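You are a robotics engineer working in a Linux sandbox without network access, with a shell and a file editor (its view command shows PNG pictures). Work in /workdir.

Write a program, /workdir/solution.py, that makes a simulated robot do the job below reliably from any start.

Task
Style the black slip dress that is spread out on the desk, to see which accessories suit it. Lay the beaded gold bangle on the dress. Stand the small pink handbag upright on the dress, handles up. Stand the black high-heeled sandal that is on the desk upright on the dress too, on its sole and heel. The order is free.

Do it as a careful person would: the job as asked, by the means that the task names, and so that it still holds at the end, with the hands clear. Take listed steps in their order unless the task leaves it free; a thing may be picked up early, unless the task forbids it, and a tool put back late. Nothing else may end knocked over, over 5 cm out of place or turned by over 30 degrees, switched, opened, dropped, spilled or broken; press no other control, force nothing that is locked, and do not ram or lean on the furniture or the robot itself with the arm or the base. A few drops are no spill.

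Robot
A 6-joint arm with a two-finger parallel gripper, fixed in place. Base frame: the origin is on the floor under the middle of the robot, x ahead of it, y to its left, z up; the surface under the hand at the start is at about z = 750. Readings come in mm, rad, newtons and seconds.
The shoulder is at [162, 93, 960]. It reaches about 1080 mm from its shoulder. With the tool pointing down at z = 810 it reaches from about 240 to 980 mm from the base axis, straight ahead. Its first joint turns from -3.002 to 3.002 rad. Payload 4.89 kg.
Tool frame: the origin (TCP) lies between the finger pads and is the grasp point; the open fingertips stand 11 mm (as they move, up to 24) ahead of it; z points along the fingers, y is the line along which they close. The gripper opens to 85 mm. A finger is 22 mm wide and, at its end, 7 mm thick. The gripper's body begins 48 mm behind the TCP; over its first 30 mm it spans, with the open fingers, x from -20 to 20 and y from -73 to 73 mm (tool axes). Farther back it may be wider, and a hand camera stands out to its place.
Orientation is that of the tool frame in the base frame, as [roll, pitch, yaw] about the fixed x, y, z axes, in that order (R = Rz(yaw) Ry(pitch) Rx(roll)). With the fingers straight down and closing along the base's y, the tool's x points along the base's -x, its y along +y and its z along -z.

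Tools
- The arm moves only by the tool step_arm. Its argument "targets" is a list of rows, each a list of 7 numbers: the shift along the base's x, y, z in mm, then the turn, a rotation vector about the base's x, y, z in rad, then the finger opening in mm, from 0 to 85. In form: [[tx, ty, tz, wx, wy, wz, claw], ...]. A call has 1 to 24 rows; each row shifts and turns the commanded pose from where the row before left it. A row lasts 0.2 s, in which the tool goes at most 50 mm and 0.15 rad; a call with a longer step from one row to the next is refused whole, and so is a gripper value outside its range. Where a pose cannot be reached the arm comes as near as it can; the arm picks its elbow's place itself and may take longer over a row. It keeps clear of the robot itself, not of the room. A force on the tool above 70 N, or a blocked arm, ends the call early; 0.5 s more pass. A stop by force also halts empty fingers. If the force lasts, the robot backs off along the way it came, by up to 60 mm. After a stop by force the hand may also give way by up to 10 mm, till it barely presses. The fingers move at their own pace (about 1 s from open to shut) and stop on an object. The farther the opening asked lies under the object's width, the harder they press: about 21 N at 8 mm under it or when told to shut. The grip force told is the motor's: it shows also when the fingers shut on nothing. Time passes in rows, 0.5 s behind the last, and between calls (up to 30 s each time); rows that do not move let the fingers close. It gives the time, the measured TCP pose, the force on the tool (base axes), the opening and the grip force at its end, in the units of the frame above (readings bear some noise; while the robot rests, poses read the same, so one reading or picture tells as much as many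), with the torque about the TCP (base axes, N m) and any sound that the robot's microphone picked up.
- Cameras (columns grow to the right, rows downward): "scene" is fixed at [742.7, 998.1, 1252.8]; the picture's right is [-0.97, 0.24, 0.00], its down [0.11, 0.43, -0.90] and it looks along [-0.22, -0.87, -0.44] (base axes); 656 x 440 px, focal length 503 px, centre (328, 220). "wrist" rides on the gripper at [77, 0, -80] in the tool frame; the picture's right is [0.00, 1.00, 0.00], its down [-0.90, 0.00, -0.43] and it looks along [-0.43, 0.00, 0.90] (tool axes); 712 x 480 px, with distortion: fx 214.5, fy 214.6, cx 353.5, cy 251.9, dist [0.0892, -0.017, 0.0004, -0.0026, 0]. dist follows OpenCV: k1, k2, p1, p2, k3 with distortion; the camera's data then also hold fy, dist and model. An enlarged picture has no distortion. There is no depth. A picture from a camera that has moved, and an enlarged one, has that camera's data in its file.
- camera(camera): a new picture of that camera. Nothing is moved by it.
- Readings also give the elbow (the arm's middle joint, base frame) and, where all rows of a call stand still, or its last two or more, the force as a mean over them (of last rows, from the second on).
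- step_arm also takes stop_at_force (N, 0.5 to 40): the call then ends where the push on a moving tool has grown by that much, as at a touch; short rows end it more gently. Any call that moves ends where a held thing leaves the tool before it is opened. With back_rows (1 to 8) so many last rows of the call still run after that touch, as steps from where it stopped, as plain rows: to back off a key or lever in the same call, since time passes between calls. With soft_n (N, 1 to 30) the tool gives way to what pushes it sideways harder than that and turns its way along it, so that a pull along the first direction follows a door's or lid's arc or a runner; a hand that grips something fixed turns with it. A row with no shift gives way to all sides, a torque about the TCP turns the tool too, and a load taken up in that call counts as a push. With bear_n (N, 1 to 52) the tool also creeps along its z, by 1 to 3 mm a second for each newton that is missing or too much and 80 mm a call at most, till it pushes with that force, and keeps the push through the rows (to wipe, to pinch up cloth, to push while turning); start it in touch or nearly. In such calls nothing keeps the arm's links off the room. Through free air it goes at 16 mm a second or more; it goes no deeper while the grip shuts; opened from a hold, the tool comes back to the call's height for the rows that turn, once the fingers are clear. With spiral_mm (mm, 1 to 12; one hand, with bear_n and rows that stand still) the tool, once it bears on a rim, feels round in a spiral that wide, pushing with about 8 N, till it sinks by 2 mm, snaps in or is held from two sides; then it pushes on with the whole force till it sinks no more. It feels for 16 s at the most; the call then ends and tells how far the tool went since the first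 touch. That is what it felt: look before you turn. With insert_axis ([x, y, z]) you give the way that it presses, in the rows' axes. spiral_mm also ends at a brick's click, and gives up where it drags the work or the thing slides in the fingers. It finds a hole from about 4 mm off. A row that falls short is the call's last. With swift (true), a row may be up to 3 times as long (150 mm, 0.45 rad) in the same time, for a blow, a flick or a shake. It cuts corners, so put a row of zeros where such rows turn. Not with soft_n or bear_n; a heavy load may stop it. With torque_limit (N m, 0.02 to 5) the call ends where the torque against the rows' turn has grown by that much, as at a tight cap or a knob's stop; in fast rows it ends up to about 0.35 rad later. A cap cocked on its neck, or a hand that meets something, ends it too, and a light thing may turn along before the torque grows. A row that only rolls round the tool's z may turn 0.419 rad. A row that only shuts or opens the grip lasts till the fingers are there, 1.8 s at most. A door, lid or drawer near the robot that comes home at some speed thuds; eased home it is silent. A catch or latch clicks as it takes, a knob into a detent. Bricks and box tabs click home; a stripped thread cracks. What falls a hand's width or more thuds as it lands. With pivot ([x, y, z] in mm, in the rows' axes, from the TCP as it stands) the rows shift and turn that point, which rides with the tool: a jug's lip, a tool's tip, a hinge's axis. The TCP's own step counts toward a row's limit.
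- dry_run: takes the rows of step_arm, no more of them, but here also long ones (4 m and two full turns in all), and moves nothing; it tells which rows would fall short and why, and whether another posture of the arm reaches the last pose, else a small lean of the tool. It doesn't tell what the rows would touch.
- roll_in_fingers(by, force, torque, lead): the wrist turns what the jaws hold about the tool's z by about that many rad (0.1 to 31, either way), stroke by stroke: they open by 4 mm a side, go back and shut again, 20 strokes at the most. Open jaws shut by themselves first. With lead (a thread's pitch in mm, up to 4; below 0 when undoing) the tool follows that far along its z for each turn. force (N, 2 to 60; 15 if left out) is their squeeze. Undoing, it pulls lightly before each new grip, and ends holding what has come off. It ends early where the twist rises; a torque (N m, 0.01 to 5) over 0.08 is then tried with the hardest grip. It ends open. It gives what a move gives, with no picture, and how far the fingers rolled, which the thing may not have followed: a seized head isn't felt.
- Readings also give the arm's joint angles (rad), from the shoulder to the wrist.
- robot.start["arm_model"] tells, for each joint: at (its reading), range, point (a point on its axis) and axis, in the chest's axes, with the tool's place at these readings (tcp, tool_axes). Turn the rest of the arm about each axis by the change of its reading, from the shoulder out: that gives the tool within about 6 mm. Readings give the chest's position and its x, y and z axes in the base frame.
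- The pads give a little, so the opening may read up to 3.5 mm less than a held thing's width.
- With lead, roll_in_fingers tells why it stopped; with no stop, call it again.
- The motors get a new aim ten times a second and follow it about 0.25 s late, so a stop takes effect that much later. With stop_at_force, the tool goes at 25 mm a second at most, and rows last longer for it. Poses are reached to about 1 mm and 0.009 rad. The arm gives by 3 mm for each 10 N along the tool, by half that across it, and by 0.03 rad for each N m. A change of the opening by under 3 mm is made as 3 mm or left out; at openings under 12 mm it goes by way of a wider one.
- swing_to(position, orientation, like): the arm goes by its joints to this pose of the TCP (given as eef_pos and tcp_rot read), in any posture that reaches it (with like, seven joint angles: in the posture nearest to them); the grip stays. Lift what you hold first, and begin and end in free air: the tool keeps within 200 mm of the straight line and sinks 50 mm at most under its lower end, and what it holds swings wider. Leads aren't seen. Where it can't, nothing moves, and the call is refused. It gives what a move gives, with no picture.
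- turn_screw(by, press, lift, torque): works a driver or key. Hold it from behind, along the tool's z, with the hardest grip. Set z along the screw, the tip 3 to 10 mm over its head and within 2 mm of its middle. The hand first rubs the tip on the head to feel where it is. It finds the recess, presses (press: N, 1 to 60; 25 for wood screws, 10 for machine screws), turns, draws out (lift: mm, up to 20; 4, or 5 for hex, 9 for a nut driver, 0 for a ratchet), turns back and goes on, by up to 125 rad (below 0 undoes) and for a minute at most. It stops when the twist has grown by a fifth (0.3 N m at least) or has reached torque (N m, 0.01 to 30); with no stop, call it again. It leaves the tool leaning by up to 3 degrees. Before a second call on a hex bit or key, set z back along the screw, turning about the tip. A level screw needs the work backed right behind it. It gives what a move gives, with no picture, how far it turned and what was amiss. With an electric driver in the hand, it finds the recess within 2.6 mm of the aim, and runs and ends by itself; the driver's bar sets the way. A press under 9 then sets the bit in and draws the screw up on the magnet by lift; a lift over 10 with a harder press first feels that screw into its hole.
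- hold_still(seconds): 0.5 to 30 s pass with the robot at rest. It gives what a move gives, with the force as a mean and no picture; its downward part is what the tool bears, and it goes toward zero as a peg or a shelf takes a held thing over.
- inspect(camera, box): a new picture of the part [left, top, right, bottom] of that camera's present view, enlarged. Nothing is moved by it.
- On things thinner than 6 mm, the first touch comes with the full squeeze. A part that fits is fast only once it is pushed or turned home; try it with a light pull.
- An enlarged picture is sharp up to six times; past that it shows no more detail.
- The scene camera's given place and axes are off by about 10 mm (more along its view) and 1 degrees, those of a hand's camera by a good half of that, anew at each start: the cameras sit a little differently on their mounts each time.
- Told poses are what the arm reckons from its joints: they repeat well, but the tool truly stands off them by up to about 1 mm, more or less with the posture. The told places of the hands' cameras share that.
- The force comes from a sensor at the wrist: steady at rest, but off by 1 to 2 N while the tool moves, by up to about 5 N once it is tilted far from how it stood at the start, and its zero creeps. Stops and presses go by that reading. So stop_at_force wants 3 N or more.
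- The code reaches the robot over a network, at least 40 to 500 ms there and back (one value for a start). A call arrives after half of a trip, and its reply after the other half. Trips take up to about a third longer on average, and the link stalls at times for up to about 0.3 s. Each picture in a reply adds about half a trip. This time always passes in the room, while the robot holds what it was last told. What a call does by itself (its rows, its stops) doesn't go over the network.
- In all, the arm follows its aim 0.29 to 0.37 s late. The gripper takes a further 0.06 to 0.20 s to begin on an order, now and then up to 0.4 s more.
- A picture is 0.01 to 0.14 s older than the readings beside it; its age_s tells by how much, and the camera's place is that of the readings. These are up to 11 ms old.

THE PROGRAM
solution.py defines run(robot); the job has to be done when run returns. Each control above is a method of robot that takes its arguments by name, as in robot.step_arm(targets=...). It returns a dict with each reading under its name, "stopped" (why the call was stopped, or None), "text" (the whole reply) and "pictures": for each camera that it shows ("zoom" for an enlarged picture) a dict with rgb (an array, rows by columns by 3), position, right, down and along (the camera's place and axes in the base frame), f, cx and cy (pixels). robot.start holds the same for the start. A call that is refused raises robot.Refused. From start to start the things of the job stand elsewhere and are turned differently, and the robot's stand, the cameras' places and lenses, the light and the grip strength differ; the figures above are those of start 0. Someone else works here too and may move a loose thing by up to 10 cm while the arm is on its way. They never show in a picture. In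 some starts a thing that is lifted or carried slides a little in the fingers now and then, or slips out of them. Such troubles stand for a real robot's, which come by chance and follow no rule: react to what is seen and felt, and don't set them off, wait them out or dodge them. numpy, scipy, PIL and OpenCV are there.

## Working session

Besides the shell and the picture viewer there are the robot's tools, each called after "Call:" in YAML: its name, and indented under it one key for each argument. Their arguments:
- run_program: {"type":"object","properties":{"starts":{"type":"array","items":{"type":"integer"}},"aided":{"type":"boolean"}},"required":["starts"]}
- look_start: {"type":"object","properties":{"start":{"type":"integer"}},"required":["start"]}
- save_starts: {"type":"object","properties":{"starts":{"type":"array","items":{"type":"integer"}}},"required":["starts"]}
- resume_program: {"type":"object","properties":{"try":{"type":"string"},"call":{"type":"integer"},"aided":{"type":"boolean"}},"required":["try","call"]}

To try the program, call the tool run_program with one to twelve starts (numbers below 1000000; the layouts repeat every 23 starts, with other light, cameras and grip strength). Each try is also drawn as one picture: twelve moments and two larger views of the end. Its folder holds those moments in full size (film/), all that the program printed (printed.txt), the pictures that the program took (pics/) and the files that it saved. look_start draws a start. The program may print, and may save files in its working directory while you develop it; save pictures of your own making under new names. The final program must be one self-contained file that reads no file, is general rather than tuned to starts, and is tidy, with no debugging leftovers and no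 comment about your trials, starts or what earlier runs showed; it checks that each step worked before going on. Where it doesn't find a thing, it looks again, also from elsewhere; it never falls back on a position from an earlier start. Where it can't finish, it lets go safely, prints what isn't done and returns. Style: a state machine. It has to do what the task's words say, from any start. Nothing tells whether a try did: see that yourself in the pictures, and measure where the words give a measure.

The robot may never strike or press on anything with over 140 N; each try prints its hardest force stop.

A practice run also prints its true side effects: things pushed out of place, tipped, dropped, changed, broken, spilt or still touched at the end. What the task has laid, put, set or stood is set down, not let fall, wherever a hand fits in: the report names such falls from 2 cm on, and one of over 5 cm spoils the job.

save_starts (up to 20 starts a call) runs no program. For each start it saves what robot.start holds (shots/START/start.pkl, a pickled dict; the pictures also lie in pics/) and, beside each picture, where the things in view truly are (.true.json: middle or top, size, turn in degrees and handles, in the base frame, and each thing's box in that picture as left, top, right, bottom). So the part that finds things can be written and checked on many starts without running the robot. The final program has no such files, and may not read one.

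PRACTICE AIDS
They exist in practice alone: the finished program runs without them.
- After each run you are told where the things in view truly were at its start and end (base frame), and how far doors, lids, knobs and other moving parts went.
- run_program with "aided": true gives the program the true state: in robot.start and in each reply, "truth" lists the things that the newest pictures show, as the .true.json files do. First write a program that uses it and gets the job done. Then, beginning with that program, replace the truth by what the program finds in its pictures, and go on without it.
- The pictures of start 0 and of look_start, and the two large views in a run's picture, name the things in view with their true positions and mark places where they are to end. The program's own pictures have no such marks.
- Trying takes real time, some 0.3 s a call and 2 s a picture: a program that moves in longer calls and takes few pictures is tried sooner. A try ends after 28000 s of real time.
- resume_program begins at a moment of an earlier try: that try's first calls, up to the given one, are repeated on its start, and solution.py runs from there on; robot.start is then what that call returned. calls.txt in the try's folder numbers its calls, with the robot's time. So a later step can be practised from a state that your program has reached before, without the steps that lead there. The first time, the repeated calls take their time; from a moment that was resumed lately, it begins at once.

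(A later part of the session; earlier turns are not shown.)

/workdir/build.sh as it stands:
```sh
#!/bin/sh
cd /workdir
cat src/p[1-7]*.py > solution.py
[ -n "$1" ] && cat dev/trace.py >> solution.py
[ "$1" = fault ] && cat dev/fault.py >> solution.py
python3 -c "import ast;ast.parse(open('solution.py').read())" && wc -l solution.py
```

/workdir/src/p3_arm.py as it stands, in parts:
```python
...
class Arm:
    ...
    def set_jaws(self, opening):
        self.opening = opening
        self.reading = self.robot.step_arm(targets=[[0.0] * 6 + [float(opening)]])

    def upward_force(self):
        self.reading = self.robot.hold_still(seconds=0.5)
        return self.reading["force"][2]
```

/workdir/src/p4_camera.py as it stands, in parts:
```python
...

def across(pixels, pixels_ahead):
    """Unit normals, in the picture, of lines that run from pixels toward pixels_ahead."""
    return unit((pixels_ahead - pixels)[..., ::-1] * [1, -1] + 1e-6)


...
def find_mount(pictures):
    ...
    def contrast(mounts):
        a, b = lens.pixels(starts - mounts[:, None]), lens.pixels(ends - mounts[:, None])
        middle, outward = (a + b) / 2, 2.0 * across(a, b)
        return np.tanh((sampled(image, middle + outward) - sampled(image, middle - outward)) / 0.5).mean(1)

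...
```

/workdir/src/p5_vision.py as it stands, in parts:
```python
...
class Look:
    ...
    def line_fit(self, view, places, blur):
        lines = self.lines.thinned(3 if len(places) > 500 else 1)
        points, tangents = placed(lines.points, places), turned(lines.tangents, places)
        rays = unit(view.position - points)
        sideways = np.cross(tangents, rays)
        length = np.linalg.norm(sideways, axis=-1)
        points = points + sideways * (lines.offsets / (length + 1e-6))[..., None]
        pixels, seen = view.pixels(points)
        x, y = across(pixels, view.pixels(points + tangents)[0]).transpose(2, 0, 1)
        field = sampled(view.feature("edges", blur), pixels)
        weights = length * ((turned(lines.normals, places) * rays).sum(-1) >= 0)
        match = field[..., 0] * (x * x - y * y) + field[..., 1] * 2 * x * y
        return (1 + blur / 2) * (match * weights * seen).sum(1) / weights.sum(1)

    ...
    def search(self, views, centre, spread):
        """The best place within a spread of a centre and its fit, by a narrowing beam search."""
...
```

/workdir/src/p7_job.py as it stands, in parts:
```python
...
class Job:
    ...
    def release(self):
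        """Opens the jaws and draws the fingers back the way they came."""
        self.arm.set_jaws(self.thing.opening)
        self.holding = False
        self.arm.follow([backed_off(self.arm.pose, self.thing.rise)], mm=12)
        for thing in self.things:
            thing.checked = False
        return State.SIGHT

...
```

Call:
run_program:
  starts: [207,208,209,210,211,212,213,214,215,216,217,241]
  aided: true

```text
start 207: the program ran to its end; ended at 234 s after 128 calls; force stops 0; side effects: none; picture: runs/017_start207/film.png
truly, at the start (base frame, mm): beaded bangle middle [551.0, 491.0, 755.0], turned 16.0 degrees; slip dress middle [905.0, -1.0, 752.0], its own corners (two of the hem, then the upper outer ends) [[675.0, -373.0, 751.0], [1134.0, -374.0, 751.0], [1013.0, 549.0, 751.0], [798.0, 549.0, 751.0]], the middle of its top edge [905.0, 349.0, 751.0], 100% lying open; small handbag middle [438.0, -218.0, 876.0], turned -180.0 degrees; black evening sandal middle [559.0, 152.0, 833.0], turned 175.0 degrees
truly, at the end (base frame, mm): beaded bangle middle [795.0, 252.0, 759.0], turned 10.0 degrees; slip dress middle [905.0, -1.0, 752.0], its own corners (two of the hem, then the upper outer ends) [[675.0, -373.0, 751.0], [1134.0, -374.0, 751.0], [1013.0, 549.0, 751.0], [798.0, 549.0, 751.0]], the middle of its top edge [905.0, 349.0, 751.0], 100% lying open; small handbag middle [796.0, -162.0, 878.0], turned -180.0 degrees; black evening sandal middle [916.0, 69.0, 836.0], turned 176.0 degrees
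truly, parts that move: jewellery box lid turns from 0 (shut) to 105 (open) degrees: -0 at the start, -0 to -0 on the way, -0 at the end; notebook cover turns from 178 (shut) to 0 (open) degrees: 0 at the start, 0 to 0 on the way, 0 at the end
114s carry sandal > SET_DOWN w 56.8 
Done: the handbag, the sandal and the bangle are on the dress.

start 208: the program ran to its end; ended at 227 s after 130 calls; force stops 0; side effects: none; picture: runs/017_start208/film.png
truly, at the start (base frame, mm): beaded bangle middle [582.0, 98.0, 755.0], turned 87.0 degrees; slip dress middle [905.0, 49.0, 752.0], its own corners (two of the hem, then the upper outer ends) [[675.0, -323.0, 751.0], [1134.0, -324.0, 751.0], [1013.0, 599.0, 751.0], [798.0, 599.0, 751.0]], the middle of its top edge [905.0, 399.0, 751.0], 100% lying open; small handbag middle [531.0, -85.0, 876.0], turned 129.0 degrees; black evening sandal middle [441.0, 191.0, 833.0], turned -1.0 degrees
truly, at the end (base frame, mm): beaded bangle middle [840.0, 307.0, 759.0], turned 79.0 degrees; slip dress middle [906.0, 50.0, 752.0], its own corners (two of the hem, then the upper outer ends) [[677.0, -320.0, 751.0], [1134.0, -324.0, 751.0], [1013.0, 599.0, 751.0], [798.0, 599.0, 751.0]], the middle of its top edge [905.0, 399.0, 751.0], 100% lying open; small handbag middle [831.0, -126.0, 878.0], turned 128.0 degrees; black evening sandal middle [799.0, 108.0, 836.0], turned -2.0 degrees
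39s lift handbag > SET_DOWN w 42.3 stopped in row 7: the held thing left th
Done: the handbag, the sandal and the bangle are on the dress.

start 209: the program ran to its end; ended at 196 s after 106 calls; force stops 0; side effects: none; picture: runs/017_start209/film.png
truly, at the start (base frame, mm): beaded bangle middle [555.0, 237.0, 755.0], turned -100.0 degrees; slip dress middle [955.0, -1.0, 752.0], its own corners (two of the hem, then the upper outer ends) [[725.0, -373.0, 751.0], [1184.0, -374.0, 751.0], [1063.0, 549.0, 751.0], [848.0, 549.0, 751.0]], the middle of its top edge [955.0, 349.0, 751.0], 100% lying open; small handbag middle [612.0, -346.0, 876.0], turned -161.0 degrees; black evening sandal middle [595.0, 87.0, 833.0], turned -80.0 degrees
truly, at the end (base frame, mm): beaded bangle middle [887.0, 251.0, 759.0], turned -103.0 degrees; slip dress middle [955.0, -1.0, 752.0], its own corners (two of the hem, then the upper outer ends) [[725.0, -373.0, 751.0], [1184.0, -374.0, 751.0], [1063.0, 549.0, 751.0], [848.0, 549.0, 751.0]], the middle of its top edge [955.0, 349.0, 751.0], 100% lying open; small handbag middle [888.0, -154.0, 878.0], turned -161.0 degrees; black evening sandal middle [929.0, 87.0, 836.0], turned -78.0 degrees
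Done: the handbag, the sandal and the bangle are on the dress.

start 210: the program ran to its end; ended at 218 s after 124 calls; force stops 0; side effects: none; picture: runs/017_start210/film.png
truly, at the start (base frame, mm): beaded bangle middle [571.0, 423.0, 755.0], turned -52.0 degrees; slip dress middle [905.0, -1.0, 752.0], its own corners (two of the hem, then the upper outer ends) [[675.0, -373.0, 751.0], [1134.0, -374.0, 751.0], [1013.0, 549.0, 751.0], [798.0, 549.0, 751.0]], the middle of its top edge [905.0, 349.0, 751.0], 100% lying open; small handbag middle [538.0, -199.0, 876.0], turned -100.0 degrees; black evening sandal middle [577.0, 23.0, 833.0], turned -157.0 degrees
truly, at the end (base frame, mm): beaded bangle middle [835.0, 287.0, 759.0], turned -56.0 degrees; slip dress middle [904.0, -1.0, 752.0], its own corners (two of the hem, then the upper outer ends) [[661.0, -367.0, 751.0], [1134.0, -374.0, 751.0], [1013.0, 549.0, 751.0], [797.0, 547.0, 751.0]], the middle of its top edge [905.0, 349.0, 751.0], 100% lying open; small handbag middle [853.0, -153.0, 878.0], turned -98.0 degrees; black evening sandal middle [917.0, 75.0, 836.0], turned -159.0 degrees
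truly, parts that move: jewellery box lid turns from 0 (shut) to 105 (open) degrees: -0 at the start, -0 to -0 on the way, -0 at the end; notebook cover turns from 178 (shut) to 0 (open) degrees: 0 at the start, 0 to 0 on the way, 0 at the end
109s carry sandal > SET_DOWN w 56.7 
Done: the handbag, the sandal and the bangle are on the dress.

start 211: the program ran to its end; ended at 233 s after 116 calls; force stops 0; side effects: none; picture: runs/017_start211/film.png
truly, at the start (base frame, mm): beaded bangle middle [549.0, 402.0, 755.0], turned -46.0 degrees; slip dress middle [855.0, -51.0, 752.0], its own corners (two of the hem, then the upper outer ends) [[625.0, -423.0, 751.0], [1084.0, -424.0, 751.0], [963.0, 499.0, 751.0], [748.0, 499.0, 751.0]], the middle of its top edge [855.0, 299.0, 751.0], 100% lying open; small handbag middle [500.0, -509.0, 876.0], turned 127.0 degrees; black evening sandal middle [472.0, -52.0, 833.0], turned -141.0 degrees
truly, at the end (base frame, mm): beaded bangle middle [886.0, 221.0, 759.0], turned -49.0 degrees; slip dress middle [855.0, -51.0, 752.0], its own corners (two of the hem, then the upper outer ends) [[625.0, -423.0, 751.0], [1084.0, -424.0, 751.0], [963.0, 499.0, 751.0], [748.0, 499.0, 751.0]], the middle of its top edge [855.0, 299.0, 751.0], 100% lying open; small handbag middle [793.0, -194.0, 878.0], turned 126.0 degrees; black evening sandal middle [874.0, 27.0, 836.0], turned -141.0 degrees
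truly, parts that move: lint roller drum turns from 0 (shut) to 360 (open) degrees: 0 at the start, 0 to 0 on the way, 0 at the end; jewellery box lid turns from 0 (shut) to 105 (open) degrees: -0 at the start, -0 to -0 on the way, -0 at the end; notebook cover turns from 178 (shut) to 0 (open) degrees: 0 at the start, 0 to 0 on the way, 0 at the end
Done: the handbag, the sandal and the bangle are on the dress.

start 212: the program ran to its end; ended at 201 s after 118 calls; force stops 0; side effects: none; picture: runs/017_start212/film.png
truly, at the start (base frame, mm): beaded bangle middle [556.0, 506.0, 755.0], turned -113.0 degrees; slip dress middle [955.0, 49.0, 752.0], its own corners (two of the hem, then the upper outer ends) [[725.0, -323.0, 751.0], [1184.0, -324.0, 751.0], [1063.0, 599.0, 751.0], [848.0, 599.0, 751.0]], the middle of its top edge [955.0, 399.0, 751.0], 100% lying open; small handbag middle [674.0, -374.0, 876.0], turned -1.0 degrees; black evening sandal middle [556.0, -117.0, 833.0], turned 127.0 degrees
truly, at the end (base frame, mm): beaded bangle middle [875.0, 351.0, 759.0], turned -113.0 degrees; slip dress middle [955.0, 49.0, 752.0], its own corners (two of the hem, then the upper outer ends) [[725.0, -323.0, 751.0], [1184.0, -324.0, 751.0], [1063.0, 599.0, 751.0], [848.0, 599.0, 751.0]], the middle of its top edge [955.0, 399.0, 751.0], 100% lying open; small handbag middle [836.0, -98.0, 878.0], turned -1.0 degrees; black evening sandal middle [907.0, 139.0, 836.0], turned -158.0 degrees
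truly, parts that move: lint roller drum turns from 0 (shut) to 360 (open) degrees: 0 at the start, 0 to 0 on the way, 0 at the end; jewellery box lid turns from 0 (shut) to 105 (open) degrees: -0 at the start, -0 to -0 on the way, -0 at the end; notebook cover turns from 178 (shut) to 0 (open) degrees: 0 at the start, 0 to 0 on the way, 0 at the end
Done: the handbag, the sandal and the bangle are on the dress.

start 213: the program ran to its end; ended at 209 s after 116 calls; force stops 0; side effects: none; picture: runs/017_start213/film.png
truly, at the start (base frame, mm): beaded bangle middle [601.0, 287.0, 755.0], turned 96.0 degrees; slip dress middle [905.0, -51.0, 752.0], its own corners (two of the hem, then the upper outer ends) [[675.0, -423.0, 751.0], [1134.0, -424.0, 751.0], [1013.0, 499.0, 751.0], [798.0, 499.0, 751.0]], the middle of its top edge [905.0, 299.0, 751.0], 100% lying open; small handbag middle [548.0, -447.0, 876.0], turned -133.0 degrees; black evening sandal middle [494.0, -27.0, 833.0], turned -151.0 degrees
truly, at the end (base frame, mm): beaded bangle middle [930.0, 211.0, 759.0], turned 114.0 degrees; slip dress middle [905.0, -51.0, 752.0], its own corners (two of the hem, then the upper outer ends) [[675.0, -423.0, 751.0], [1134.0, -424.0, 751.0], [1013.0, 499.0, 751.0], [798.0, 499.0, 751.0]], the middle of its top edge [905.0, 299.0, 751.0], 100% lying open; small handbag middle [860.0, -216.0, 878.0], turned -134.0 degrees; black evening sandal middle [915.0, 21.0, 836.0], turned -150.0 degrees
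truly, parts that move: jewellery box lid turns from 0 (shut) to 105 (open) degrees: -0 at the start, -0 to -0 on the way, -0 at the end
Done: the handbag, the sandal and the bangle are on the dress.

start 214: the program ran to its end; ended at 196 s after 109 calls; force stops 0; side effects: none; picture: runs/017_start214/film.png
truly, at the start (base frame, mm): beaded bangle middle [485.0, 317.0, 755.0], turned -93.0 degrees; slip dress middle [955.0, -1.0, 752.0], its own corners (two of the hem, then the upper outer ends) [[725.0, -373.0, 751.0], [1184.0, -374.0, 751.0], [1063.0, 549.0, 751.0], [848.0, 549.0, 751.0]], the middle of its top edge [955.0, 349.0, 751.0], 100% lying open; small handbag middle [560.0, -445.0, 876.0], turned -98.0 degrees; black evening sandal middle [624.0, 49.0, 833.0], turned 160.0 degrees
truly, at the end (base frame, mm): beaded bangle middle [939.0, 270.0, 759.0], turned -39.0 degrees; slip dress middle [955.0, -1.0, 752.0], its own corners (two of the hem, then the upper outer ends) [[725.0, -373.0, 751.0], [1184.0, -374.0, 751.0], [1063.0, 549.0, 751.0], [848.0, 549.0, 751.0]], the middle of its top edge [955.0, 349.0, 751.0], 100% lying open; small handbag middle [877.0, -142.0, 878.0], turned -99.0 degrees; black evening sandal middle [846.0, 87.0, 836.0], turned 163.0 degrees
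truly, parts that move: lint roller drum turns from 0 (shut) to 360 (open) degrees: 0 at the start, 0 to 0 on the way, 0 at the end
Done: the handbag, the sandal and the bangle are on the dress.

start 215: the program ran to its end; ended at 219 s after 108 calls; force stops 0; side effects: none; picture: runs/017_start215/film.png
truly, at the start (base frame, mm): beaded bangle middle [570.0, 400.0, 755.0], turned 118.0 degrees; slip dress middle [955.0, 49.0, 752.0], its own corners (two of the hem, then the upper outer ends) [[725.0, -323.0, 751.0], [1184.0, -324.0, 751.0], [1063.0, 599.0, 751.0], [848.0, 599.0, 751.0]], the middle of its top edge [955.0, 399.0, 751.0], 100% lying open; small handbag middle [613.0, -237.0, 876.0], turned -109.0 degrees; black evening sandal middle [540.0, 61.0, 833.0], turned -45.0 degrees
truly, at the end (base frame, mm): beaded bangle middle [881.0, 315.0, 759.0], turned 113.0 degrees; slip dress middle [955.0, 48.0, 752.0], its own corners (two of the hem, then the upper outer ends) [[725.0, -323.0, 751.0], [1184.0, -324.0, 751.0], [1063.0, 599.0, 751.0], [847.0, 597.0, 751.0]], the middle of its top edge [954.0, 398.0, 751.0], 100% lying open; small handbag middle [881.0, -97.0, 878.0], turned -125.0 degrees; black evening sandal middle [895.0, 126.0, 836.0], turned -135.0 degrees
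truly, parts that move: jewellery box lid turns from 0 (shut) to 105 (open) degrees: -0 at the start, -0 to -0 on the way, -0 at the end
Done: the handbag, the sandal and the bangle are on the dress.

start 216: the program ran to its end; ended at 214 s after 115 calls; force stops 0; side effects: none; picture: runs/017_start216/film.png
truly, at the start (base frame, mm): beaded bangle middle [464.0, 314.0, 755.0], turned 119.0 degrees; slip dress middle [855.0, -51.0, 752.0], its own corners (two of the hem, then the upper outer ends) [[625.0, -423.0, 751.0], [1084.0, -424.0, 751.0], [963.0, 499.0, 751.0], [748.0, 499.0, 751.0]], the middle of its top edge [855.0, 299.0, 751.0], 100% lying open; small handbag middle [433.0, -321.0, 876.0], turned 151.0 degrees; black evening sandal middle [491.0, -54.0, 833.0], turned 92.0 degrees
truly, at the end (base frame, mm): beaded bangle middle [911.0, 201.0, 759.0], turned 113.0 degrees; slip dress middle [855.0, -50.0, 752.0], its own corners (two of the hem, then the upper outer ends) [[625.0, -423.0, 751.0], [1084.0, -424.0, 751.0], [963.0, 499.0, 751.0], [748.0, 499.0, 751.0]], the middle of its top edge [855.0, 299.0, 751.0], 100% lying open; small handbag middle [790.0, -198.0, 878.0], turned 152.0 degrees; black evening sandal middle [760.0, 22.0, 836.0], turned 151.0 degrees
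truly, parts that move: jewellery box lid turns from 0 (shut) to 105 (open) degrees: -0 at the start, -0 to -0 on the way, -0 at the end
Done: the handbag, the sandal and the bangle are on the dress.

start 217: the program ran to its end; ended at 196 s after 100 calls; force stops 0; side effects: none; picture: runs/017_start217/film.png
truly, at the start (base frame, mm): beaded bangle middle [544.0, 502.0, 755.0], turned 14.0 degrees; slip dress middle [905.0, 49.0, 752.0], its own corners (two of the hem, then the upper outer ends) [[675.0, -323.0, 751.0], [1134.0, -324.0, 751.0], [1013.0, 599.0, 751.0], [798.0, 599.0, 751.0]], the middle of its top edge [905.0, 399.0, 751.0], 100% lying open; small handbag middle [563.0, -173.0, 876.0], turned -45.0 degrees; black evening sandal middle [586.0, 73.0, 833.0], turned -19.0 degrees; open notebook middle [540.0, 775.0, 755.0], turned 0.0 degrees
truly, at the end (base frame, mm): beaded bangle middle [815.0, 331.0, 759.0], turned -16.0 degrees; slip dress middle [905.0, 49.0, 752.0], its own corners (two of the hem, then the upper outer ends) [[675.0, -323.0, 751.0], [1134.0, -324.0, 751.0], [1013.0, 599.0, 751.0], [798.0, 599.0, 751.0]], the middle of its top edge [905.0, 399.0, 751.0], 100% lying open; small handbag middle [828.0, -95.0, 878.0], turned -44.0 degrees; black evening sandal middle [810.0, 137.0, 836.0], turned -19.0 degrees
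truly, parts that move: jewellery box lid turns from 0 (shut) to 105 (open) degrees: -0 at the start, -0 to -0 on the way, -0 at the end; notebook cover turns from 178 (shut) to 0 (open) degrees: 0 at the start, 0 to 0 on the way, 0 at the end
Done: the handbag, the sandal and the bangle are on the dress.

start 241: the program ran to its end; ended at 205 s after 116 calls; force stops 0; side effects: none; picture: runs/017_start241/film.png
truly, at the start (base frame, mm): beaded bangle middle [477.0, 232.0, 755.0], turned -27.0 degrees; slip dress middle [905.0, -1.0, 752.0], its own corners (two of the hem, then the upper outer ends) [[675.0, -373.0, 751.0], [1134.0, -374.0, 751.0], [1013.0, 549.0, 751.0], [798.0, 549.0, 751.0]], the middle of its top edge [905.0, 349.0, 751.0], 100% lying open; small handbag middle [505.0, -278.0, 876.0], turned -131.0 degrees; black evening sandal middle [536.0, 28.0, 833.0], turned 60.0 degrees
truly, at the end (base frame, mm): beaded bangle middle [810.0, 276.0, 759.0], turned -36.0 degrees; slip dress middle [905.0, -1.0, 752.0], its own corners (two of the hem, then the upper outer ends) [[675.0, -373.0, 751.0], [1134.0, -374.0, 751.0], [1013.0, 549.0, 751.0], [797.0, 549.0, 751.0]], the middle of its top edge [905.0, 349.0, 751.0], 100% lying open; small handbag middle [840.0, -143.0, 878.0], turned -132.0 degrees; black evening sandal middle [915.0, 79.0, 836.0], turned -180.0 degrees
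Done: the handbag, the sandal and the bangle are on the dress.
```

```bash
cd /workdir && cut -c1-210 runs/017_start210/out.txt | grep -v "carry" | head -70; ls runs/017_start210
```

```text
  11.5 survey           > CHOOSE   p [ 570.4  430.1 1190.7] y 180 F [0.3, -0.2, -0.7] w 85.2 gf 0.1 #5  
  11.5 choose           > SIGHT    p [ 570.4  430.1 1190.7] y 180 F [0.3, -0.2, -0.7] w 85.2 gf 0.1 #5 est [ 539.7 -199.7] -9  
  26.2 sight handbag    > PLAN     p [ 480.6 -199.3 1150.1] y 180 F [0.4, -0.3, -0.5] w 85.2 gf 0.1 #6 est [ 545.3 -200.6] -8 true [538.0, -199.0, 876.0] -190 tilt 0 foot 750.0 margin 0  
  26.2 plan handbag     > APPROACH p [ 480.6 -199.3 1150.1] y 180 F [0.4, -0.3, -0.5] w 85.2 gf 0.1 #6 est [ 545.3 -200.6] -8  
  31.1 approach handbag > DESCEND  p [ 544.  -199.2 1061.6] y 170 F [0.3, 0.3, 0.3] w 85.2 gf 0.0 #8 est [ 536.9 -199.7] -10 true [538.0, -199.0, 876.0] -190 tilt 0 foot 750.0  
  35.9 descend handbag  > GRIP     p [ 537.1 -200.2  991.4] y 170 F [1.1, 1.0, 0.2] w 85.2 gf 0.0 #9 est [ 536.9 -199.7] -10 true [538.0, -199.0, 876.0] -190 tilt 0 foot 750.0  
  38.9 grip handbag     > LIFT     p [ 537.2 -200.   991.7] y 170 F [1.2, 1.3, 0.5] w 54.0 gf 25.5 #9 est [ 537.2 -200. ] 170  
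  42.4 lift handbag     > CARRY    p [ 536.9 -199.7 1019.1] y 170 F [0.1, -0.5, -5.1] w 54.0 gf 25.8 #9 est [ 537.2 -200. ] 170  
  76.2 set_down handbag > RELEASE  p [ 849.8 -155.2  994.9] y 172 F [1.4, 0.2, -2.1] w 54.0 gf 25.8 #9 est [ 849.8 -155.2] 172 stopped in row 20: the force on the tool changed by as much as was asked; the comma
  79.7 release handbag  > SIGHT    p [ 848.9 -154.7 1065. ] y 172 F [0.5, -0.5, -0.9] w 85.2 gf 0.1 #9 est [ 849.8 -155.2] 172  
  81.3 sight handbag    > CHOOSE   p [ 740.  -155.1 1149.7] y 180 F [1.0, 0.1, 0.3] w 85.2 gf 0.0 #10 est [ 862.  -153.3] 173 true [853.0, -153.0, 878.0] -188 tilt 0 foot 752.0 margin 77  
  81.3 choose handbag   > SIGHT    p [ 740.  -155.1 1149.7] y 180 F [1.0, 0.1, 0.3] w 85.2 gf 0.0 #10 est [578.1  22.5] 113  
  84.1 sight sandal     > PLAN     p [ 480.4   22.7 1149.1] y 180 F [0.5, 0.3, 0.9] w 85.2 gf 0.0 #11 est [580.9  23.4] 113 true [577.0, 23.0, 833.0] -247 tilt 0 foot 750.0 margin 0  
  84.1 plan sandal      > APPROACH p [ 480.4   22.7 1149.1] y 180 F [0.5, 0.3, 0.9] w 85.2 gf 0.0 #11 est [580.9  23.4] 113  
  89.8 approach sandal  > DESCEND  p [565.9  45.9 904.3] y 113 F [-0.4, -0.2, 1.1] w 85.2 gf 0.0 #13 est [577.2  22.5] 113 true [577.0, 23.0, 833.0] -247 tilt 0 foot 750.0  
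  95.9 descend sandal   > GRIP     p [591.8  -6.9 799.1] y 113 F [-0.3, 1.0, 1.0] w 85.2 gf 0.0 #14 est [577.2  22.5] 113 true [577.0, 23.0, 833.0] -247 tilt 0 foot 750.0  
  98.9 grip sandal      > LIFT     p [591.7  -6.9 799.4] y 113 F [-0.2, 1.3, 1.0] w 56.7 gf 25.4 #15 est [577.1  22.7] 113 true [578.0, 23.0, 833.0] -247 tilt 0 foot 750.0  
 100.8 lift sandal      > CARRY    p [591.8  -6.8 817. ] y 113 F [-0.7, 0.6, -1.5] w 56.7 gf 25.8 #16 est [577.1  22.7] 113 true [578.0, 23.0, 851.0] -247 tilt 0 foot 767.0  
 109.9 set_down sandal  > RELEASE  p [704.1  12.7 818.9] y 113 F [-0.7, 1.1, 0.5] w 56.7 gf 25.7 #19 est [689.6  42.4] 113 stopped in row 2: the force on the tool changed by as much as was asked; the commanded 
 114.5 release sandal   > SIGHT    p [681.2  67.4 922.8] y 113 F [0.6, -0.3, 0.1] w 85.2 gf 0.0 #19 est [689.6  42.4] 113  
 118.0 sight sandal     > PLAN     p [ 579.5   42.5 1150.8] y 180 F [0.9, 0.3, 0.5] w 85.2 gf 0.0 #20 est [694.2  43.3] 111 true [691.0, 44.0, 834.0] -248 tilt 0 foot 750.0 margin 0  
 118.0 plan sandal      > APPROACH p [ 579.5   42.5 1150.8] y 180 F [0.9, 0.3, 0.5] w 85.2 gf 0.0 #20 est [694.2  43.3] 111  
 124.0 approach sandal  > DESCEND  p [680.6  66.8 907. ] y 112 F [0.3, 1.0, 0.5] w 85.2 gf 0.1 #22 est [689.6  41.5] 112 true [691.0, 44.0, 834.0] -248 tilt 0 foot 750.0  
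 130.1 descend sandal   > GRIP     p [702.5  11.9 800.8] y 112 F [0.1, 0.7, 0.9] w 85.2 gf 0.0 #23 est [689.6  41.5] 112 true [691.0, 44.0, 834.0] -248 tilt 0 foot 750.0  
 133.0 grip sandal      > LIFT     p [702.3  12.1 801. ] y 112 F [0.3, 1.6, 0.8] w 56.7 gf 25.1 #24 est [688.3  42. ] 112 true [689.0, 43.0, 834.0] -248 tilt 1 foot 750.0  
 135.0 lift sandal      > CARRY    p [703.7  12.2 819.9] y 112 F [0.8, 0.2, -1.7] w 56.7 gf 25.5 #25 est [688.3  42. ] 112 true [690.0, 43.0, 853.0] -248 tilt 1 foot 769.0  
 154.7 set_down sandal  > RELEASE  p [928.7  44.1 802.5] y 111 F [0.8, -0.7, 0.6] w 56.7 gf 26.0 #31 est [915.   74.2] 111 stopped in row 14: the force on the tool changed by as much as was asked; the commanded
 159.0 release sandal   > SIGHT    p [906.1 100.8 905.8] y 111 F [0.7, -0.3, 0.3] w 85.2 gf 0.0 #31 est [915.   74.2] 111  
 162.6 sight sandal     > CHOOSE   p [ 805.7   73.5 1149.8] y 180 F [0.8, 0.7, 0.9] w 85.2 gf 0.0 #32 est [919.7  74.2] 111 true [917.0, 75.0, 836.0] -249 tilt 0 foot 752.0 margin 129  
 162.6 choose sandal    > SIGHT    p [ 805.7   73.5 1149.8] y 180 F [0.8, 0.7, 0.9] w 85.2 gf 0.0 #32 est [575.  419.4] 0  
 166.5 sight bangle     > PLAN     p [ 479.8  419.  1149.7] y 180 F [0.7, -0.6, 1.3] w 85.2 gf 0.0 #33 est [573.8 421.2] 0 true [571.0, 423.0, 755.0] -142 tilt 0 foot 748.0 margin 0  
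 166.5 plan bangle      > APPROACH p [ 479.8  419.  1149.7] y 180 F [0.7, -0.6, 1.3] w 85.2 gf 0.0 #33 est [573.8 421.2] 0  
 171.4 approach bangle  > DESCEND  p [573.6 452.3 845.6] y 180 F [0.9, 0.3, 0.0] w 48.0 gf 0.1 #35 est [568.8 425. ] 0 true [571.0, 423.0, 755.0] -142 tilt 0 foot 748.0  
 175.6 descend bangle   > GRIP     p [569.2 456.1 776.5] y 180 F [0.4, -0.7, 0.0] w 48.0 gf 0.0 #36 est [568.8 425. ] 0 true [571.0, 423.0, 755.0] -142 tilt 0 foot 748.0  
 178.8 grip bangle      > LIFT     p [569.2 456.2 776.8] y 180 F [0.4, -0.8, 0.1] w 14.7 gf 25.7 #36 est [569.2 424.7] 180  
 180.8 lift bangle      > CARRY    p [568.8 456.6 797.6] y 180 F [1.2, -0.3, -0.1] w 14.7 gf 26.0 #36 est [569.2 424.7] 180  
 203.7 set_down bangle  > RELEASE  p [835.4 317.2 778.7] y 180 F [0.6, 0.2, 2.7] w 14.7 gf 25.8 #36 est [835.5 285.7] 180 stopped in row 17: the force on the tool changed by as much as was asked; the commanded 
 207.2 release bangle   > SIGHT    p [835.1 316.4 848.3] y 180 F [-0.1, 0.1, -0.4] w 47.7 gf 0.1 #36 est [835.5 285.7] 180  
 209.8 sight bangle     > CHOOSE   p [ 725.4  286.1 1149.6] y 180 F [0.5, -0.3, 0.4] w 85.2 gf 0.1 #37 est [839.2 285.1] 180 true [835.0, 287.0, 759.0] -146 tilt 0 foot 751.0 margin 49  
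 209.8 choose bangle    > SIGHT    p [ 725.4  286.1 1149.6] y 180 F [0.5, -0.3, 0.4] w 85.2 gf 0.1 #37 est [919.7  74.2] 111  
 212.2 sight sandal     > CHOOSE   p [ 809.4   73.5 1150.3] y 180 F [0.6, 0.5, 0.6] w 85.2 gf 0.1 #38 est [919.7  74.2] 110 true [917.0, 75.0, 836.0] -249 tilt 0 foot 752.0 margin 135  
 212.2 choose sandal    > SIGHT    p [ 809.4   73.5 1150.3] y 180 F [0.6, 0.5, 0.6] w 85.2 gf 0.1 #38 est [ 862.  -153.3] 173  
 215.0 sight handbag    > CHOOSE   p [ 751.5 -153.6 1150.3] y 180 F [1.1, 0.1, 0.6] w 85.2 gf 0.0 #39 est [ 861.  -153.3] 172 true [853.0, -153.0, 878.0] -188 tilt 0 foot 752.0 margin 74  
 215.0 choose handbag   > FINISH   p [ 751.5 -153.6 1150.3] y 180 F [1.1, 0.1, 0.6] w 85.2 gf 0.0 #39 est [ 861.  -153.3] 172  
 217.8 finish handbag   >          p [ 660.2   51.3 1199.9] y 180 F [0.4, -0.9, 1.4] w 85.2 gf 0.0 #39 est [ 861.  -153.3] 172  
calls.txt
film
film.png
log.pkl
out.txt
pics
printed.txt
solution.py
```

View /workdir/runs/017_start210/film.png

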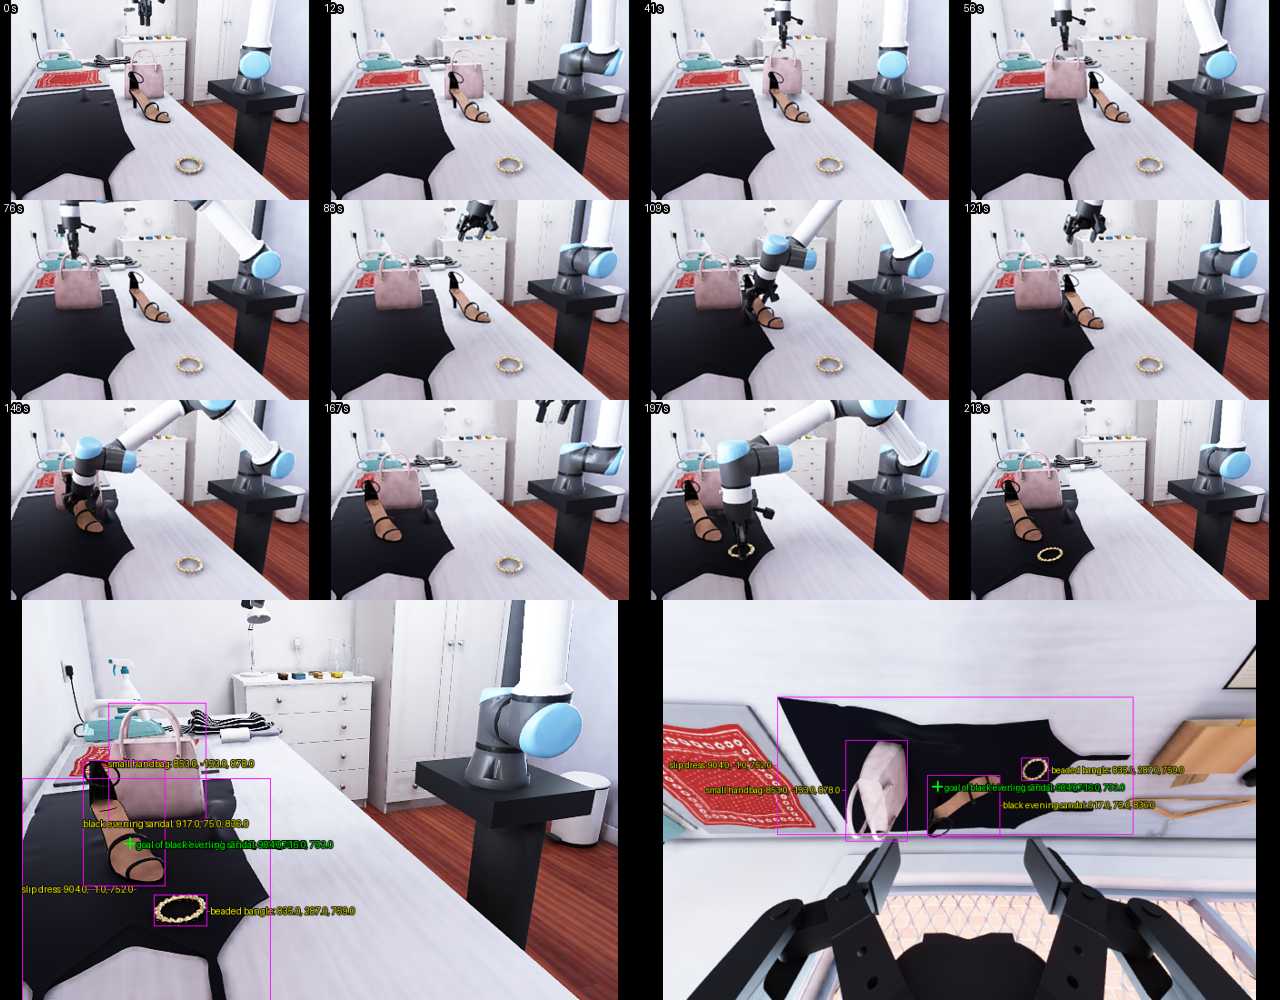

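```bash
cd /workdir && python3 - <<'E'
import re
def sub(path, a, b, n=1):
    s = open(path).read(); assert s.count(a) >= 1, (path, a); 
    if n == 1: assert s.count(a) == 1, (path, a, s.count(a))
    open(path, 'w').write(s.replace(a, b))
sub('src/p4_camera.py', 'def across(pixels, pixels_ahead):', 'def line_normals(pixels, pixels_ahead):')
sub('src/p4_camera.py', '2.0 * across(a, b)', '2.0 * line_normals(a, b)')
sub('src/p5_vision.py', 'x, y = across(pixels,', 'x, y = line_normals(pixels,')
sub('src/p3_arm.py', '''    def upward_force(self):''', '''    def open_jaws(self, opening):
        """Asks again while the jaws fall short of the opening."""
        for _ in range(3):
            self.set_jaws(opening)
            if self.width > opening - 4:
                break

    def upward_force(self):''')
sub('src/p7_job.py', '''        """Opens the jaws and draws the fingers back the way they came."""
        self.arm.set_jaws(self.thing.opening)''', '''        """Opens the jaws and draws the fingers back the way they came; the next look checks the result."""
        self.arm.open_jaws(self.thing.opening)''')
E
./build.sh; awk 'length > 120 {print FILENAME": "FNR": "length}' solution.py; python3 -m pyflakes solution.py 2>&1 | head; python3 -m pycodestyle --max-line-length=120 solution.py 2>&1 | head
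python3 - <<'E'
import ast,re
s=open('/workdir/solution.py').read(); t=ast.parse(s)
names=set()
for n in ast.walk(t):
    if isinstance(n,(ast.FunctionDef,ast.ClassDef)): names.add(n.name)
    if isinstance(n,ast.Name) and isinstance(n.ctx,ast.Store): names.add(n.id)
    if isinstance(n,ast.Attribute) and isinstance(n.ctx,ast.Store): names.add(n.attr)
    if isinstance(n,ast.alias): names.add((n.asname or n.name).split('.')[0])
print('used once:',[x for x in sorted(names) if len(re.findall(r'\b'+x+r'\b',s))<2])
print([l for l in s.splitlines() if re.search(r'truth|open\(|pickle|TODO|start \d|trial|debug',l)])
print('triple blank:', '\n\n\n\n' in s, 'trailing ws:', bool(re.search(r' +\n',s)))
E
grep -n -B3 '^# ----' solution.py | head -60
```

```text
1096 solution.py
python3.13: No module named pyflakes
python3.13: No module named pycodestyle
used once: ['approach', 'choose', 'descend', 'plan', 'sight', 'survey']
[]
triple blank: False trailing ws: False
37-REST_POSE = tool_pose(660, 50, 1200, 180, -16)
38-
39-
40:# ---------------------------------------------------------------- geometry
--
108-    return np.stack([np.interp(at, run, column) for column in corners.T], -1)
109-
110-
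111:# ---------------------------------------------------------------- the things' shapes
--
180-    return np.stack([radius * np.cos(angle), radius * np.sin(angle), height + 0 * angle], -1)
181-
182-
183:# ---------------------------------------------------------------- the arm
--
311-        return self.reading["force"][2]
312-
313-
314:# ---------------------------------------------------------------- the hand camera
--
496-    return match.max() < 0.8 or abs(np.argmax(match) - 40) > 11
497-
498-
499:# ---------------------------------------------------------------- finding the dress
--
535-        return ndimage.map_coordinates(self.depth, index, order=1).min(-1)
536-
537-
538:# ---------------------------------------------------------------- finding the things
--
669-    return Look("gold", ring, outside, Lines.along(np.vstack([ring, ring[:1]]), 10, radius=5.5), period=0, step=10)
670-
671-
672:# ---------------------------------------------------------------- the things and their grasps
--
748-              opening=48, squeeze=0, widths=(7, 22), weight=0.4, rise=70, lift=22, station=0.87)]
749-
750-
751:# ---------------------------------------------------------------- planning
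--
839-    return within_reach(np.array([x, place[1] + aside, 1150, np.pi, lean]))
840-
841-
842:# ---------------------------------------------------------------- the job
```

Call:
run_program:
  starts: [12,13,14,15,16,17,18,19,20,21,22]
  aided: false

```text
start 12: the program ran to its end; ended at 201 s after 110 calls; force stops 0; side effects: none; picture: runs/018_start12/film.png
truly, at the start (base frame, mm): beaded bangle middle [558.0, 248.0, 755.0], turned 81.0 degrees; slip dress middle [955.0, -1.0, 752.0], its own corners (two of the hem, then the upper outer ends) [[725.0, -373.0, 751.0], [1184.0, -374.0, 751.0], [1063.0, 549.0, 751.0], [848.0, 549.0, 751.0]], the middle of its top edge [955.0, 349.0, 751.0], 100% lying open; small handbag middle [620.0, -438.0, 876.0], turned 12.0 degrees; black evening sandal middle [596.0, -55.0, 833.0], turned -36.0 degrees
truly, at the end (base frame, mm): beaded bangle middle [840.0, 251.0, 759.0], turned 71.0 degrees; slip dress middle [955.0, -2.0, 752.0], its own corners (two of the hem, then the upper outer ends) [[725.0, -373.0, 751.0], [1184.0, -374.0, 751.0], [1063.0, 549.0, 751.0], [848.0, 549.0, 751.0]], the middle of its top edge [955.0, 349.0, 751.0], 100% lying open; small handbag middle [874.0, -148.0, 878.0], turned 8.0 degrees; black evening sandal middle [885.0, 92.0, 836.0], turned -52.0 degrees
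truly, parts that move: lint roller drum turns from 0 (shut) to 360 (open) degrees: 0 at the start, 0 to 0 on the way, 0 at the end; jewellery box lid turns from 0 (shut) to 105 (open) degrees: -0 at the start, -0 to -0 on the way, -0 at the end
Done: the handbag, the sandal and the bangle are on the dress.

start 13: the program ran to its end; ended at 209 s after 112 calls; force stops 0; side effects: none; picture: runs/018_start13/film.png
truly, at the start (base frame, mm): beaded bangle middle [460.0, 504.0, 755.0], turned -10.0 degrees; slip dress middle [855.0, 49.0, 752.0], its own corners (two of the hem, then the upper outer ends) [[625.0, -323.0, 751.0], [1084.0, -324.0, 751.0], [963.0, 599.0, 751.0], [748.0, 599.0, 751.0]], the middle of its top edge [855.0, 399.0, 751.0], 100% lying open; small handbag middle [409.0, -178.0, 876.0], turned 176.0 degrees; black evening sandal middle [505.0, 78.0, 833.0], turned 36.0 degrees
truly, at the end (base frame, mm): beaded bangle middle [886.0, 296.0, 759.0], turned -12.0 degrees; slip dress middle [855.0, 48.0, 752.0], its own corners (two of the hem, then the upper outer ends) [[625.0, -323.0, 751.0], [1084.0, -323.0, 751.0], [963.0, 597.0, 751.0], [747.0, 595.0, 751.0]], the middle of its top edge [853.0, 397.0, 751.0], 100% lying open; small handbag middle [884.0, -102.0, 878.0], turned 176.0 degrees; black evening sandal middle [748.0, 122.0, 836.0], turned 6.0 degrees
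truly, parts that move: jewellery box lid turns from 0 (shut) to 105 (open) degrees: -0 at the start, -0 to -0 on the way, -0 at the end; notebook cover turns from 178 (shut) to 0 (open) degrees: 0 at the start, 0 to 0 on the way, 0 at the end
Done: the handbag, the sandal and the bangle are on the dress.

start 14: the program ran to its end; ended at 233 s after 132 calls; force stops 0; side effects: none; picture: runs/018_start14/film.png
truly, at the start (base frame, mm): beaded bangle middle [635.0, 197.0, 755.0], turned 13.0 degrees; slip dress middle [955.0, -51.0, 752.0], its own corners (two of the hem, then the upper outer ends) [[725.0, -423.0, 751.0], [1184.0, -424.0, 751.0], [1063.0, 499.0, 751.0], [848.0, 499.0, 751.0]], the middle of its top edge [955.0, 299.0, 751.0], 100% lying open; small handbag middle [563.0, -530.0, 876.0], turned -61.0 degrees; black evening sandal middle [582.0, -59.0, 833.0], turned 40.0 degrees
truly, at the end (base frame, mm): beaded bangle middle [865.0, 201.0, 759.0], turned 9.0 degrees; slip dress middle [955.0, -51.0, 752.0], its own corners (two of the hem, then the upper outer ends) [[725.0, -423.0, 751.0], [1184.0, -424.0, 751.0], [1062.0, 499.0, 751.0], [847.0, 498.0, 751.0]], the middle of its top edge [955.0, 299.0, 751.0], 100% lying open; small handbag middle [865.0, -207.0, 878.0], turned -30.0 degrees; black evening sandal middle [897.0, 28.0, 836.0], turned -50.0 degrees
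truly, parts that move: lint roller drum turns from 0 (shut) to 360 (open) degrees: 0 at the start, 0 to 0 on the way, 0 at the end
Done: the handbag, the sandal and the bangle are on the dress.

start 15: the program ran to its end; ended at 207 s after 120 calls; force stops 0; side effects: none; picture: runs/018_start15/film.png
truly, at the start (base frame, mm): beaded bangle middle [462.0, 166.0, 755.0], turned -119.0 degrees; slip dress middle [905.0, -51.0, 752.0], its own corners (two of the hem, then the upper outer ends) [[675.0, -423.0, 751.0], [1134.0, -424.0, 751.0], [1013.0, 499.0, 751.0], [798.0, 499.0, 751.0]], the middle of its top edge [905.0, 299.0, 751.0], 100% lying open; small handbag middle [528.0, -516.0, 876.0], turned 139.0 degrees; black evening sandal middle [501.0, -53.0, 833.0], turned -127.0 degrees
truly, at the end (base frame, mm): beaded bangle middle [920.0, 206.0, 759.0], turned -117.0 degrees; slip dress middle [905.0, -51.0, 752.0], its own corners (two of the hem, then the upper outer ends) [[675.0, -423.0, 751.0], [1134.0, -424.0, 751.0], [1013.0, 499.0, 751.0], [798.0, 499.0, 751.0]], the middle of its top edge [905.0, 299.0, 751.0], 100% lying open; small handbag middle [838.0, -206.0, 878.0], turned 139.0 degrees; black evening sandal middle [861.0, 21.0, 836.0], turned -125.0 degrees
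truly, parts that move: lint roller drum turns from 0 (shut) to 360 (open) degrees: 0 at the start, 0 to 0 on the way, 0 at the end
Done: the handbag, the sandal and the bangle are on the dress.

start 16: the program ran to its end; ended at 199 s after 112 calls; force stops 0; side effects: none; picture: runs/018_start16/film.png
truly, at the start (base frame, mm): beaded bangle middle [576.0, 313.0, 755.0], turned 100.0 degrees; slip dress middle [905.0, -1.0, 752.0], its own corners (two of the hem, then the upper outer ends) [[675.0, -373.0, 751.0], [1134.0, -374.0, 751.0], [1013.0, 549.0, 751.0], [798.0, 549.0, 751.0]], the middle of its top edge [905.0, 349.0, 751.0], 100% lying open; small handbag middle [556.0, -484.0, 876.0], turned 14.0 degrees; black evening sandal middle [543.0, -65.0, 833.0], turned -33.0 degrees
truly, at the end (base frame, mm): beaded bangle middle [815.0, 252.0, 759.0], turned 96.0 degrees; slip dress middle [904.0, -2.0, 752.0], its own corners (two of the hem, then the upper outer ends) [[675.0, -373.0, 751.0], [1134.0, -374.0, 751.0], [1013.0, 547.0, 751.0], [797.0, 548.0, 751.0]], the middle of its top edge [905.0, 348.0, 751.0], 100% lying open; small handbag middle [844.0, -147.0, 878.0], turned 15.0 degrees; black evening sandal middle [873.0, 86.0, 836.0], turned -64.0 degrees
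truly, parts that move: lint roller drum turns from 0 (shut) to 360 (open) degrees: 0 at the start, 0 to 0 on the way, 0 at the end; jewellery box lid turns from 0 (shut) to 105 (open) degrees: -0 at the start, -0 to -0 on the way, -0 at the end
Done: the handbag, the sandal and the bangle are on the dress.

start 17: the program ran to its end; ended at 220 s after 116 calls; force stops 0; side effects: none; picture: runs/018_start17/film.png
truly, at the start (base frame, mm): beaded bangle middle [386.0, 291.0, 755.0], turned -174.0 degrees; slip dress middle [855.0, 49.0, 752.0], its own corners (two of the hem, then the upper outer ends) [[625.0, -323.0, 751.0], [1084.0, -324.0, 751.0], [963.0, 599.0, 751.0], [748.0, 599.0, 751.0]], the middle of its top edge [855.0, 399.0, 751.0], 100% lying open; small handbag middle [438.0, -247.0, 876.0], turned 54.0 degrees; black evening sandal middle [530.0, 272.0, 833.0], turned 162.0 degrees
truly, at the end (base frame, mm): beaded bangle middle [796.0, 311.0, 759.0], turned -177.0 degrees; slip dress middle [855.0, 48.0, 752.0], its own corners (two of the hem, then the upper outer ends) [[625.0, -323.0, 751.0], [1085.0, -324.0, 751.0], [963.0, 598.0, 751.0], [747.0, 598.0, 751.0]], the middle of its top edge [855.0, 399.0, 751.0], 100% lying open; small handbag middle [825.0, -97.0, 878.0], turned 55.0 degrees; black evening sandal middle [901.0, 119.0, 836.0], turned 176.0 degrees
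Done: the handbag, the sandal and the bangle are on the dress.

start 18: the program ran to its end; ended at 209 s after 110 calls; force stops 0; side effects: none; picture: runs/018_start18/film.png
truly, at the start (base frame, mm): beaded bangle middle [518.0, 259.0, 755.0], turned 136.0 degrees; slip dress middle [955.0, -1.0, 752.0], its own corners (two of the hem, then the upper outer ends) [[725.0, -373.0, 751.0], [1184.0, -374.0, 751.0], [1063.0, 549.0, 751.0], [848.0, 549.0, 751.0]], the middle of its top edge [955.0, 349.0, 751.0], 100% lying open; small handbag middle [540.0, -416.0, 876.0], turned -34.0 degrees; black evening sandal middle [549.0, -8.0, 833.0], turned -9.0 degrees
truly, at the end (base frame, mm): beaded bangle middle [865.0, 280.0, 759.0], turned 130.0 degrees; slip dress middle [955.0, -2.0, 752.0], its own corners (two of the hem, then the upper outer ends) [[725.0, -373.0, 751.0], [1184.0, -374.0, 751.0], [1063.0, 548.0, 751.0], [848.0, 546.0, 751.0]], the middle of its top edge [954.0, 348.0, 751.0], 100% lying open; small handbag middle [883.0, -145.0, 878.0], turned -33.0 degrees; black evening sandal middle [863.0, 89.0, 836.0], turned -25.0 degrees
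Done: the handbag, the sandal and the bangle are on the dress.

start 19: the program ran to its end; ended at 179 s after 114 calls; force stops 0; side effects: none; picture: runs/018_start19/film.png
truly, at the start (base frame, mm): beaded bangle middle [536.0, 353.0, 755.0], turned -87.0 degrees; slip dress middle [905.0, -1.0, 752.0], its own corners (two of the hem, then the upper outer ends) [[675.0, -373.0, 751.0], [1134.0, -374.0, 751.0], [1013.0, 549.0, 751.0], [798.0, 549.0, 751.0]], the middle of its top edge [905.0, 349.0, 751.0], 100% lying open; small handbag middle [505.0, -148.0, 876.0], turned -81.0 degrees; black evening sandal middle [484.0, 69.0, 833.0], turned -144.0 degrees
truly, at the end (base frame, mm): beaded bangle middle [816.0, 271.0, 759.0], turned -93.0 degrees; slip dress middle [905.0, -1.0, 752.0], its own corners (two of the hem, then the upper outer ends) [[675.0, -373.0, 751.0], [1135.0, -373.0, 751.0], [1013.0, 549.0, 751.0], [797.0, 549.0, 751.0]], the middle of its top edge [905.0, 349.0, 751.0], 100% lying open; small handbag middle [850.0, -143.0, 878.0], turned -81.0 degrees; black evening sandal middle [953.0, 89.0, 836.0], turned -142.0 degrees
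truly, parts that move: jewellery box lid turns from 0 (shut) to 105 (open) degrees: -0 at the start, -0 to -0 on the way, -0 at the end
Done: the handbag, the sandal and the bangle are on the dress.

start 20: the program ran to its end; ended at 219 s after 106 calls; force stops 0; side effects: none; picture: runs/018_start20/film.png
truly, at the start (base frame, mm): beaded bangle middle [622.0, 293.0, 755.0], turned 18.0 degrees; slip dress middle [955.0, -51.0, 752.0], its own corners (two of the hem, then the upper outer ends) [[725.0, -423.0, 751.0], [1184.0, -424.0, 751.0], [1063.0, 499.0, 751.0], [848.0, 499.0, 751.0]], the middle of its top edge [955.0, 299.0, 751.0], 100% lying open; small handbag middle [537.0, -273.0, 876.0], turned -167.0 degrees; black evening sandal middle [550.0, 6.0, 833.0], turned -67.0 degrees
truly, at the end (base frame, mm): beaded bangle middle [894.0, 206.0, 759.0], turned 14.0 degrees; slip dress middle [955.0, -51.0, 752.0], its own corners (two of the hem, then the upper outer ends) [[725.0, -423.0, 751.0], [1184.0, -424.0, 751.0], [1063.0, 499.0, 751.0], [848.0, 499.0, 751.0]], the middle of its top edge [955.0, 299.0, 751.0], 100% lying open; small handbag middle [852.0, -206.0, 878.0], turned -167.0 degrees; black evening sandal middle [895.0, 37.0, 836.0], turned -51.0 degrees
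truly, parts that move: jewellery box lid turns from 0 (shut) to 105 (open) degrees: -0 at the start, -0 to -0 on the way, -0 at the end
Done: the handbag, the sandal and the bangle are on the dress.

start 21: the program ran to its end; ended at 240 s after 118 calls; force stops 0; side effects: none; picture: runs/018_start21/film.png
truly, at the start (base frame, mm): beaded bangle middle [414.0, 363.0, 755.0], turned -119.0 degrees; slip dress middle [855.0, -1.0, 752.0], its own corners (two of the hem, then the upper outer ends) [[625.0, -373.0, 751.0], [1084.0, -374.0, 751.0], [963.0, 549.0, 751.0], [748.0, 549.0, 751.0]], the middle of its top edge [855.0, 349.0, 751.0], 100% lying open; small handbag middle [444.0, -407.0, 876.0], turned 108.0 degrees; black evening sandal middle [497.0, -83.0, 833.0], turned 38.0 degrees
truly, at the end (base frame, mm): beaded bangle middle [890.0, 267.0, 759.0], turned -112.0 degrees; slip dress middle [856.0, -2.0, 752.0], its own corners (two of the hem, then the upper outer ends) [[625.0, -373.0, 751.0], [1085.0, -373.0, 751.0], [963.0, 548.0, 751.0], [747.0, 546.0, 751.0]], the middle of its top edge [854.0, 348.0, 751.0], 100% lying open; small handbag middle [873.0, -150.0, 878.0], turned 108.0 degrees; black evening sandal middle [796.0, 80.0, 836.0], turned 39.0 degrees
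truly, parts that move: jewellery box lid turns from 0 (shut) to 105 (open) degrees: -0 at the start, -0 to -0 on the way, -0 at the end
Done: the handbag, the sandal and the bangle are on the dress.

start 22: the program ran to its end; ended at 178 s after 102 calls; force stops 0; side effects: none; picture: runs/018_start22/film.png
truly, at the start (base frame, mm): beaded bangle middle [527.0, 168.0, 755.0], turned -168.0 degrees; slip dress middle [905.0, -51.0, 752.0], its own corners (two of the hem, then the upper outer ends) [[675.0, -423.0, 751.0], [1134.0, -424.0, 751.0], [1013.0, 499.0, 751.0], [798.0, 499.0, 751.0]], the middle of its top edge [905.0, 299.0, 751.0], 100% lying open; small handbag middle [600.0, -214.0, 876.0], turned 11.0 degrees; black evening sandal middle [531.0, -36.0, 833.0], turned -100.0 degrees
truly, at the end (base frame, mm): beaded bangle middle [810.0, 216.0, 759.0], turned -166.0 degrees; slip dress middle [905.0, -53.0, 752.0], its own corners (two of the hem, then the upper outer ends) [[675.0, -423.0, 751.0], [1134.0, -424.0, 751.0], [1013.0, 498.0, 751.0], [797.0, 495.0, 751.0]], the middle of its top edge [905.0, 297.0, 751.0], 100% lying open; small handbag middle [827.0, -197.0, 878.0], turned 13.0 degrees; black evening sandal middle [867.0, 43.0, 836.0], turned -100.0 degrees
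truly, parts that move: jewellery box lid turns from 0 (shut) to 105 (open) degrees: -0 at the start, -0 to -0 on the way, -0 at the end
Done: the handbag, the sandal and the bangle are on the dress.
```

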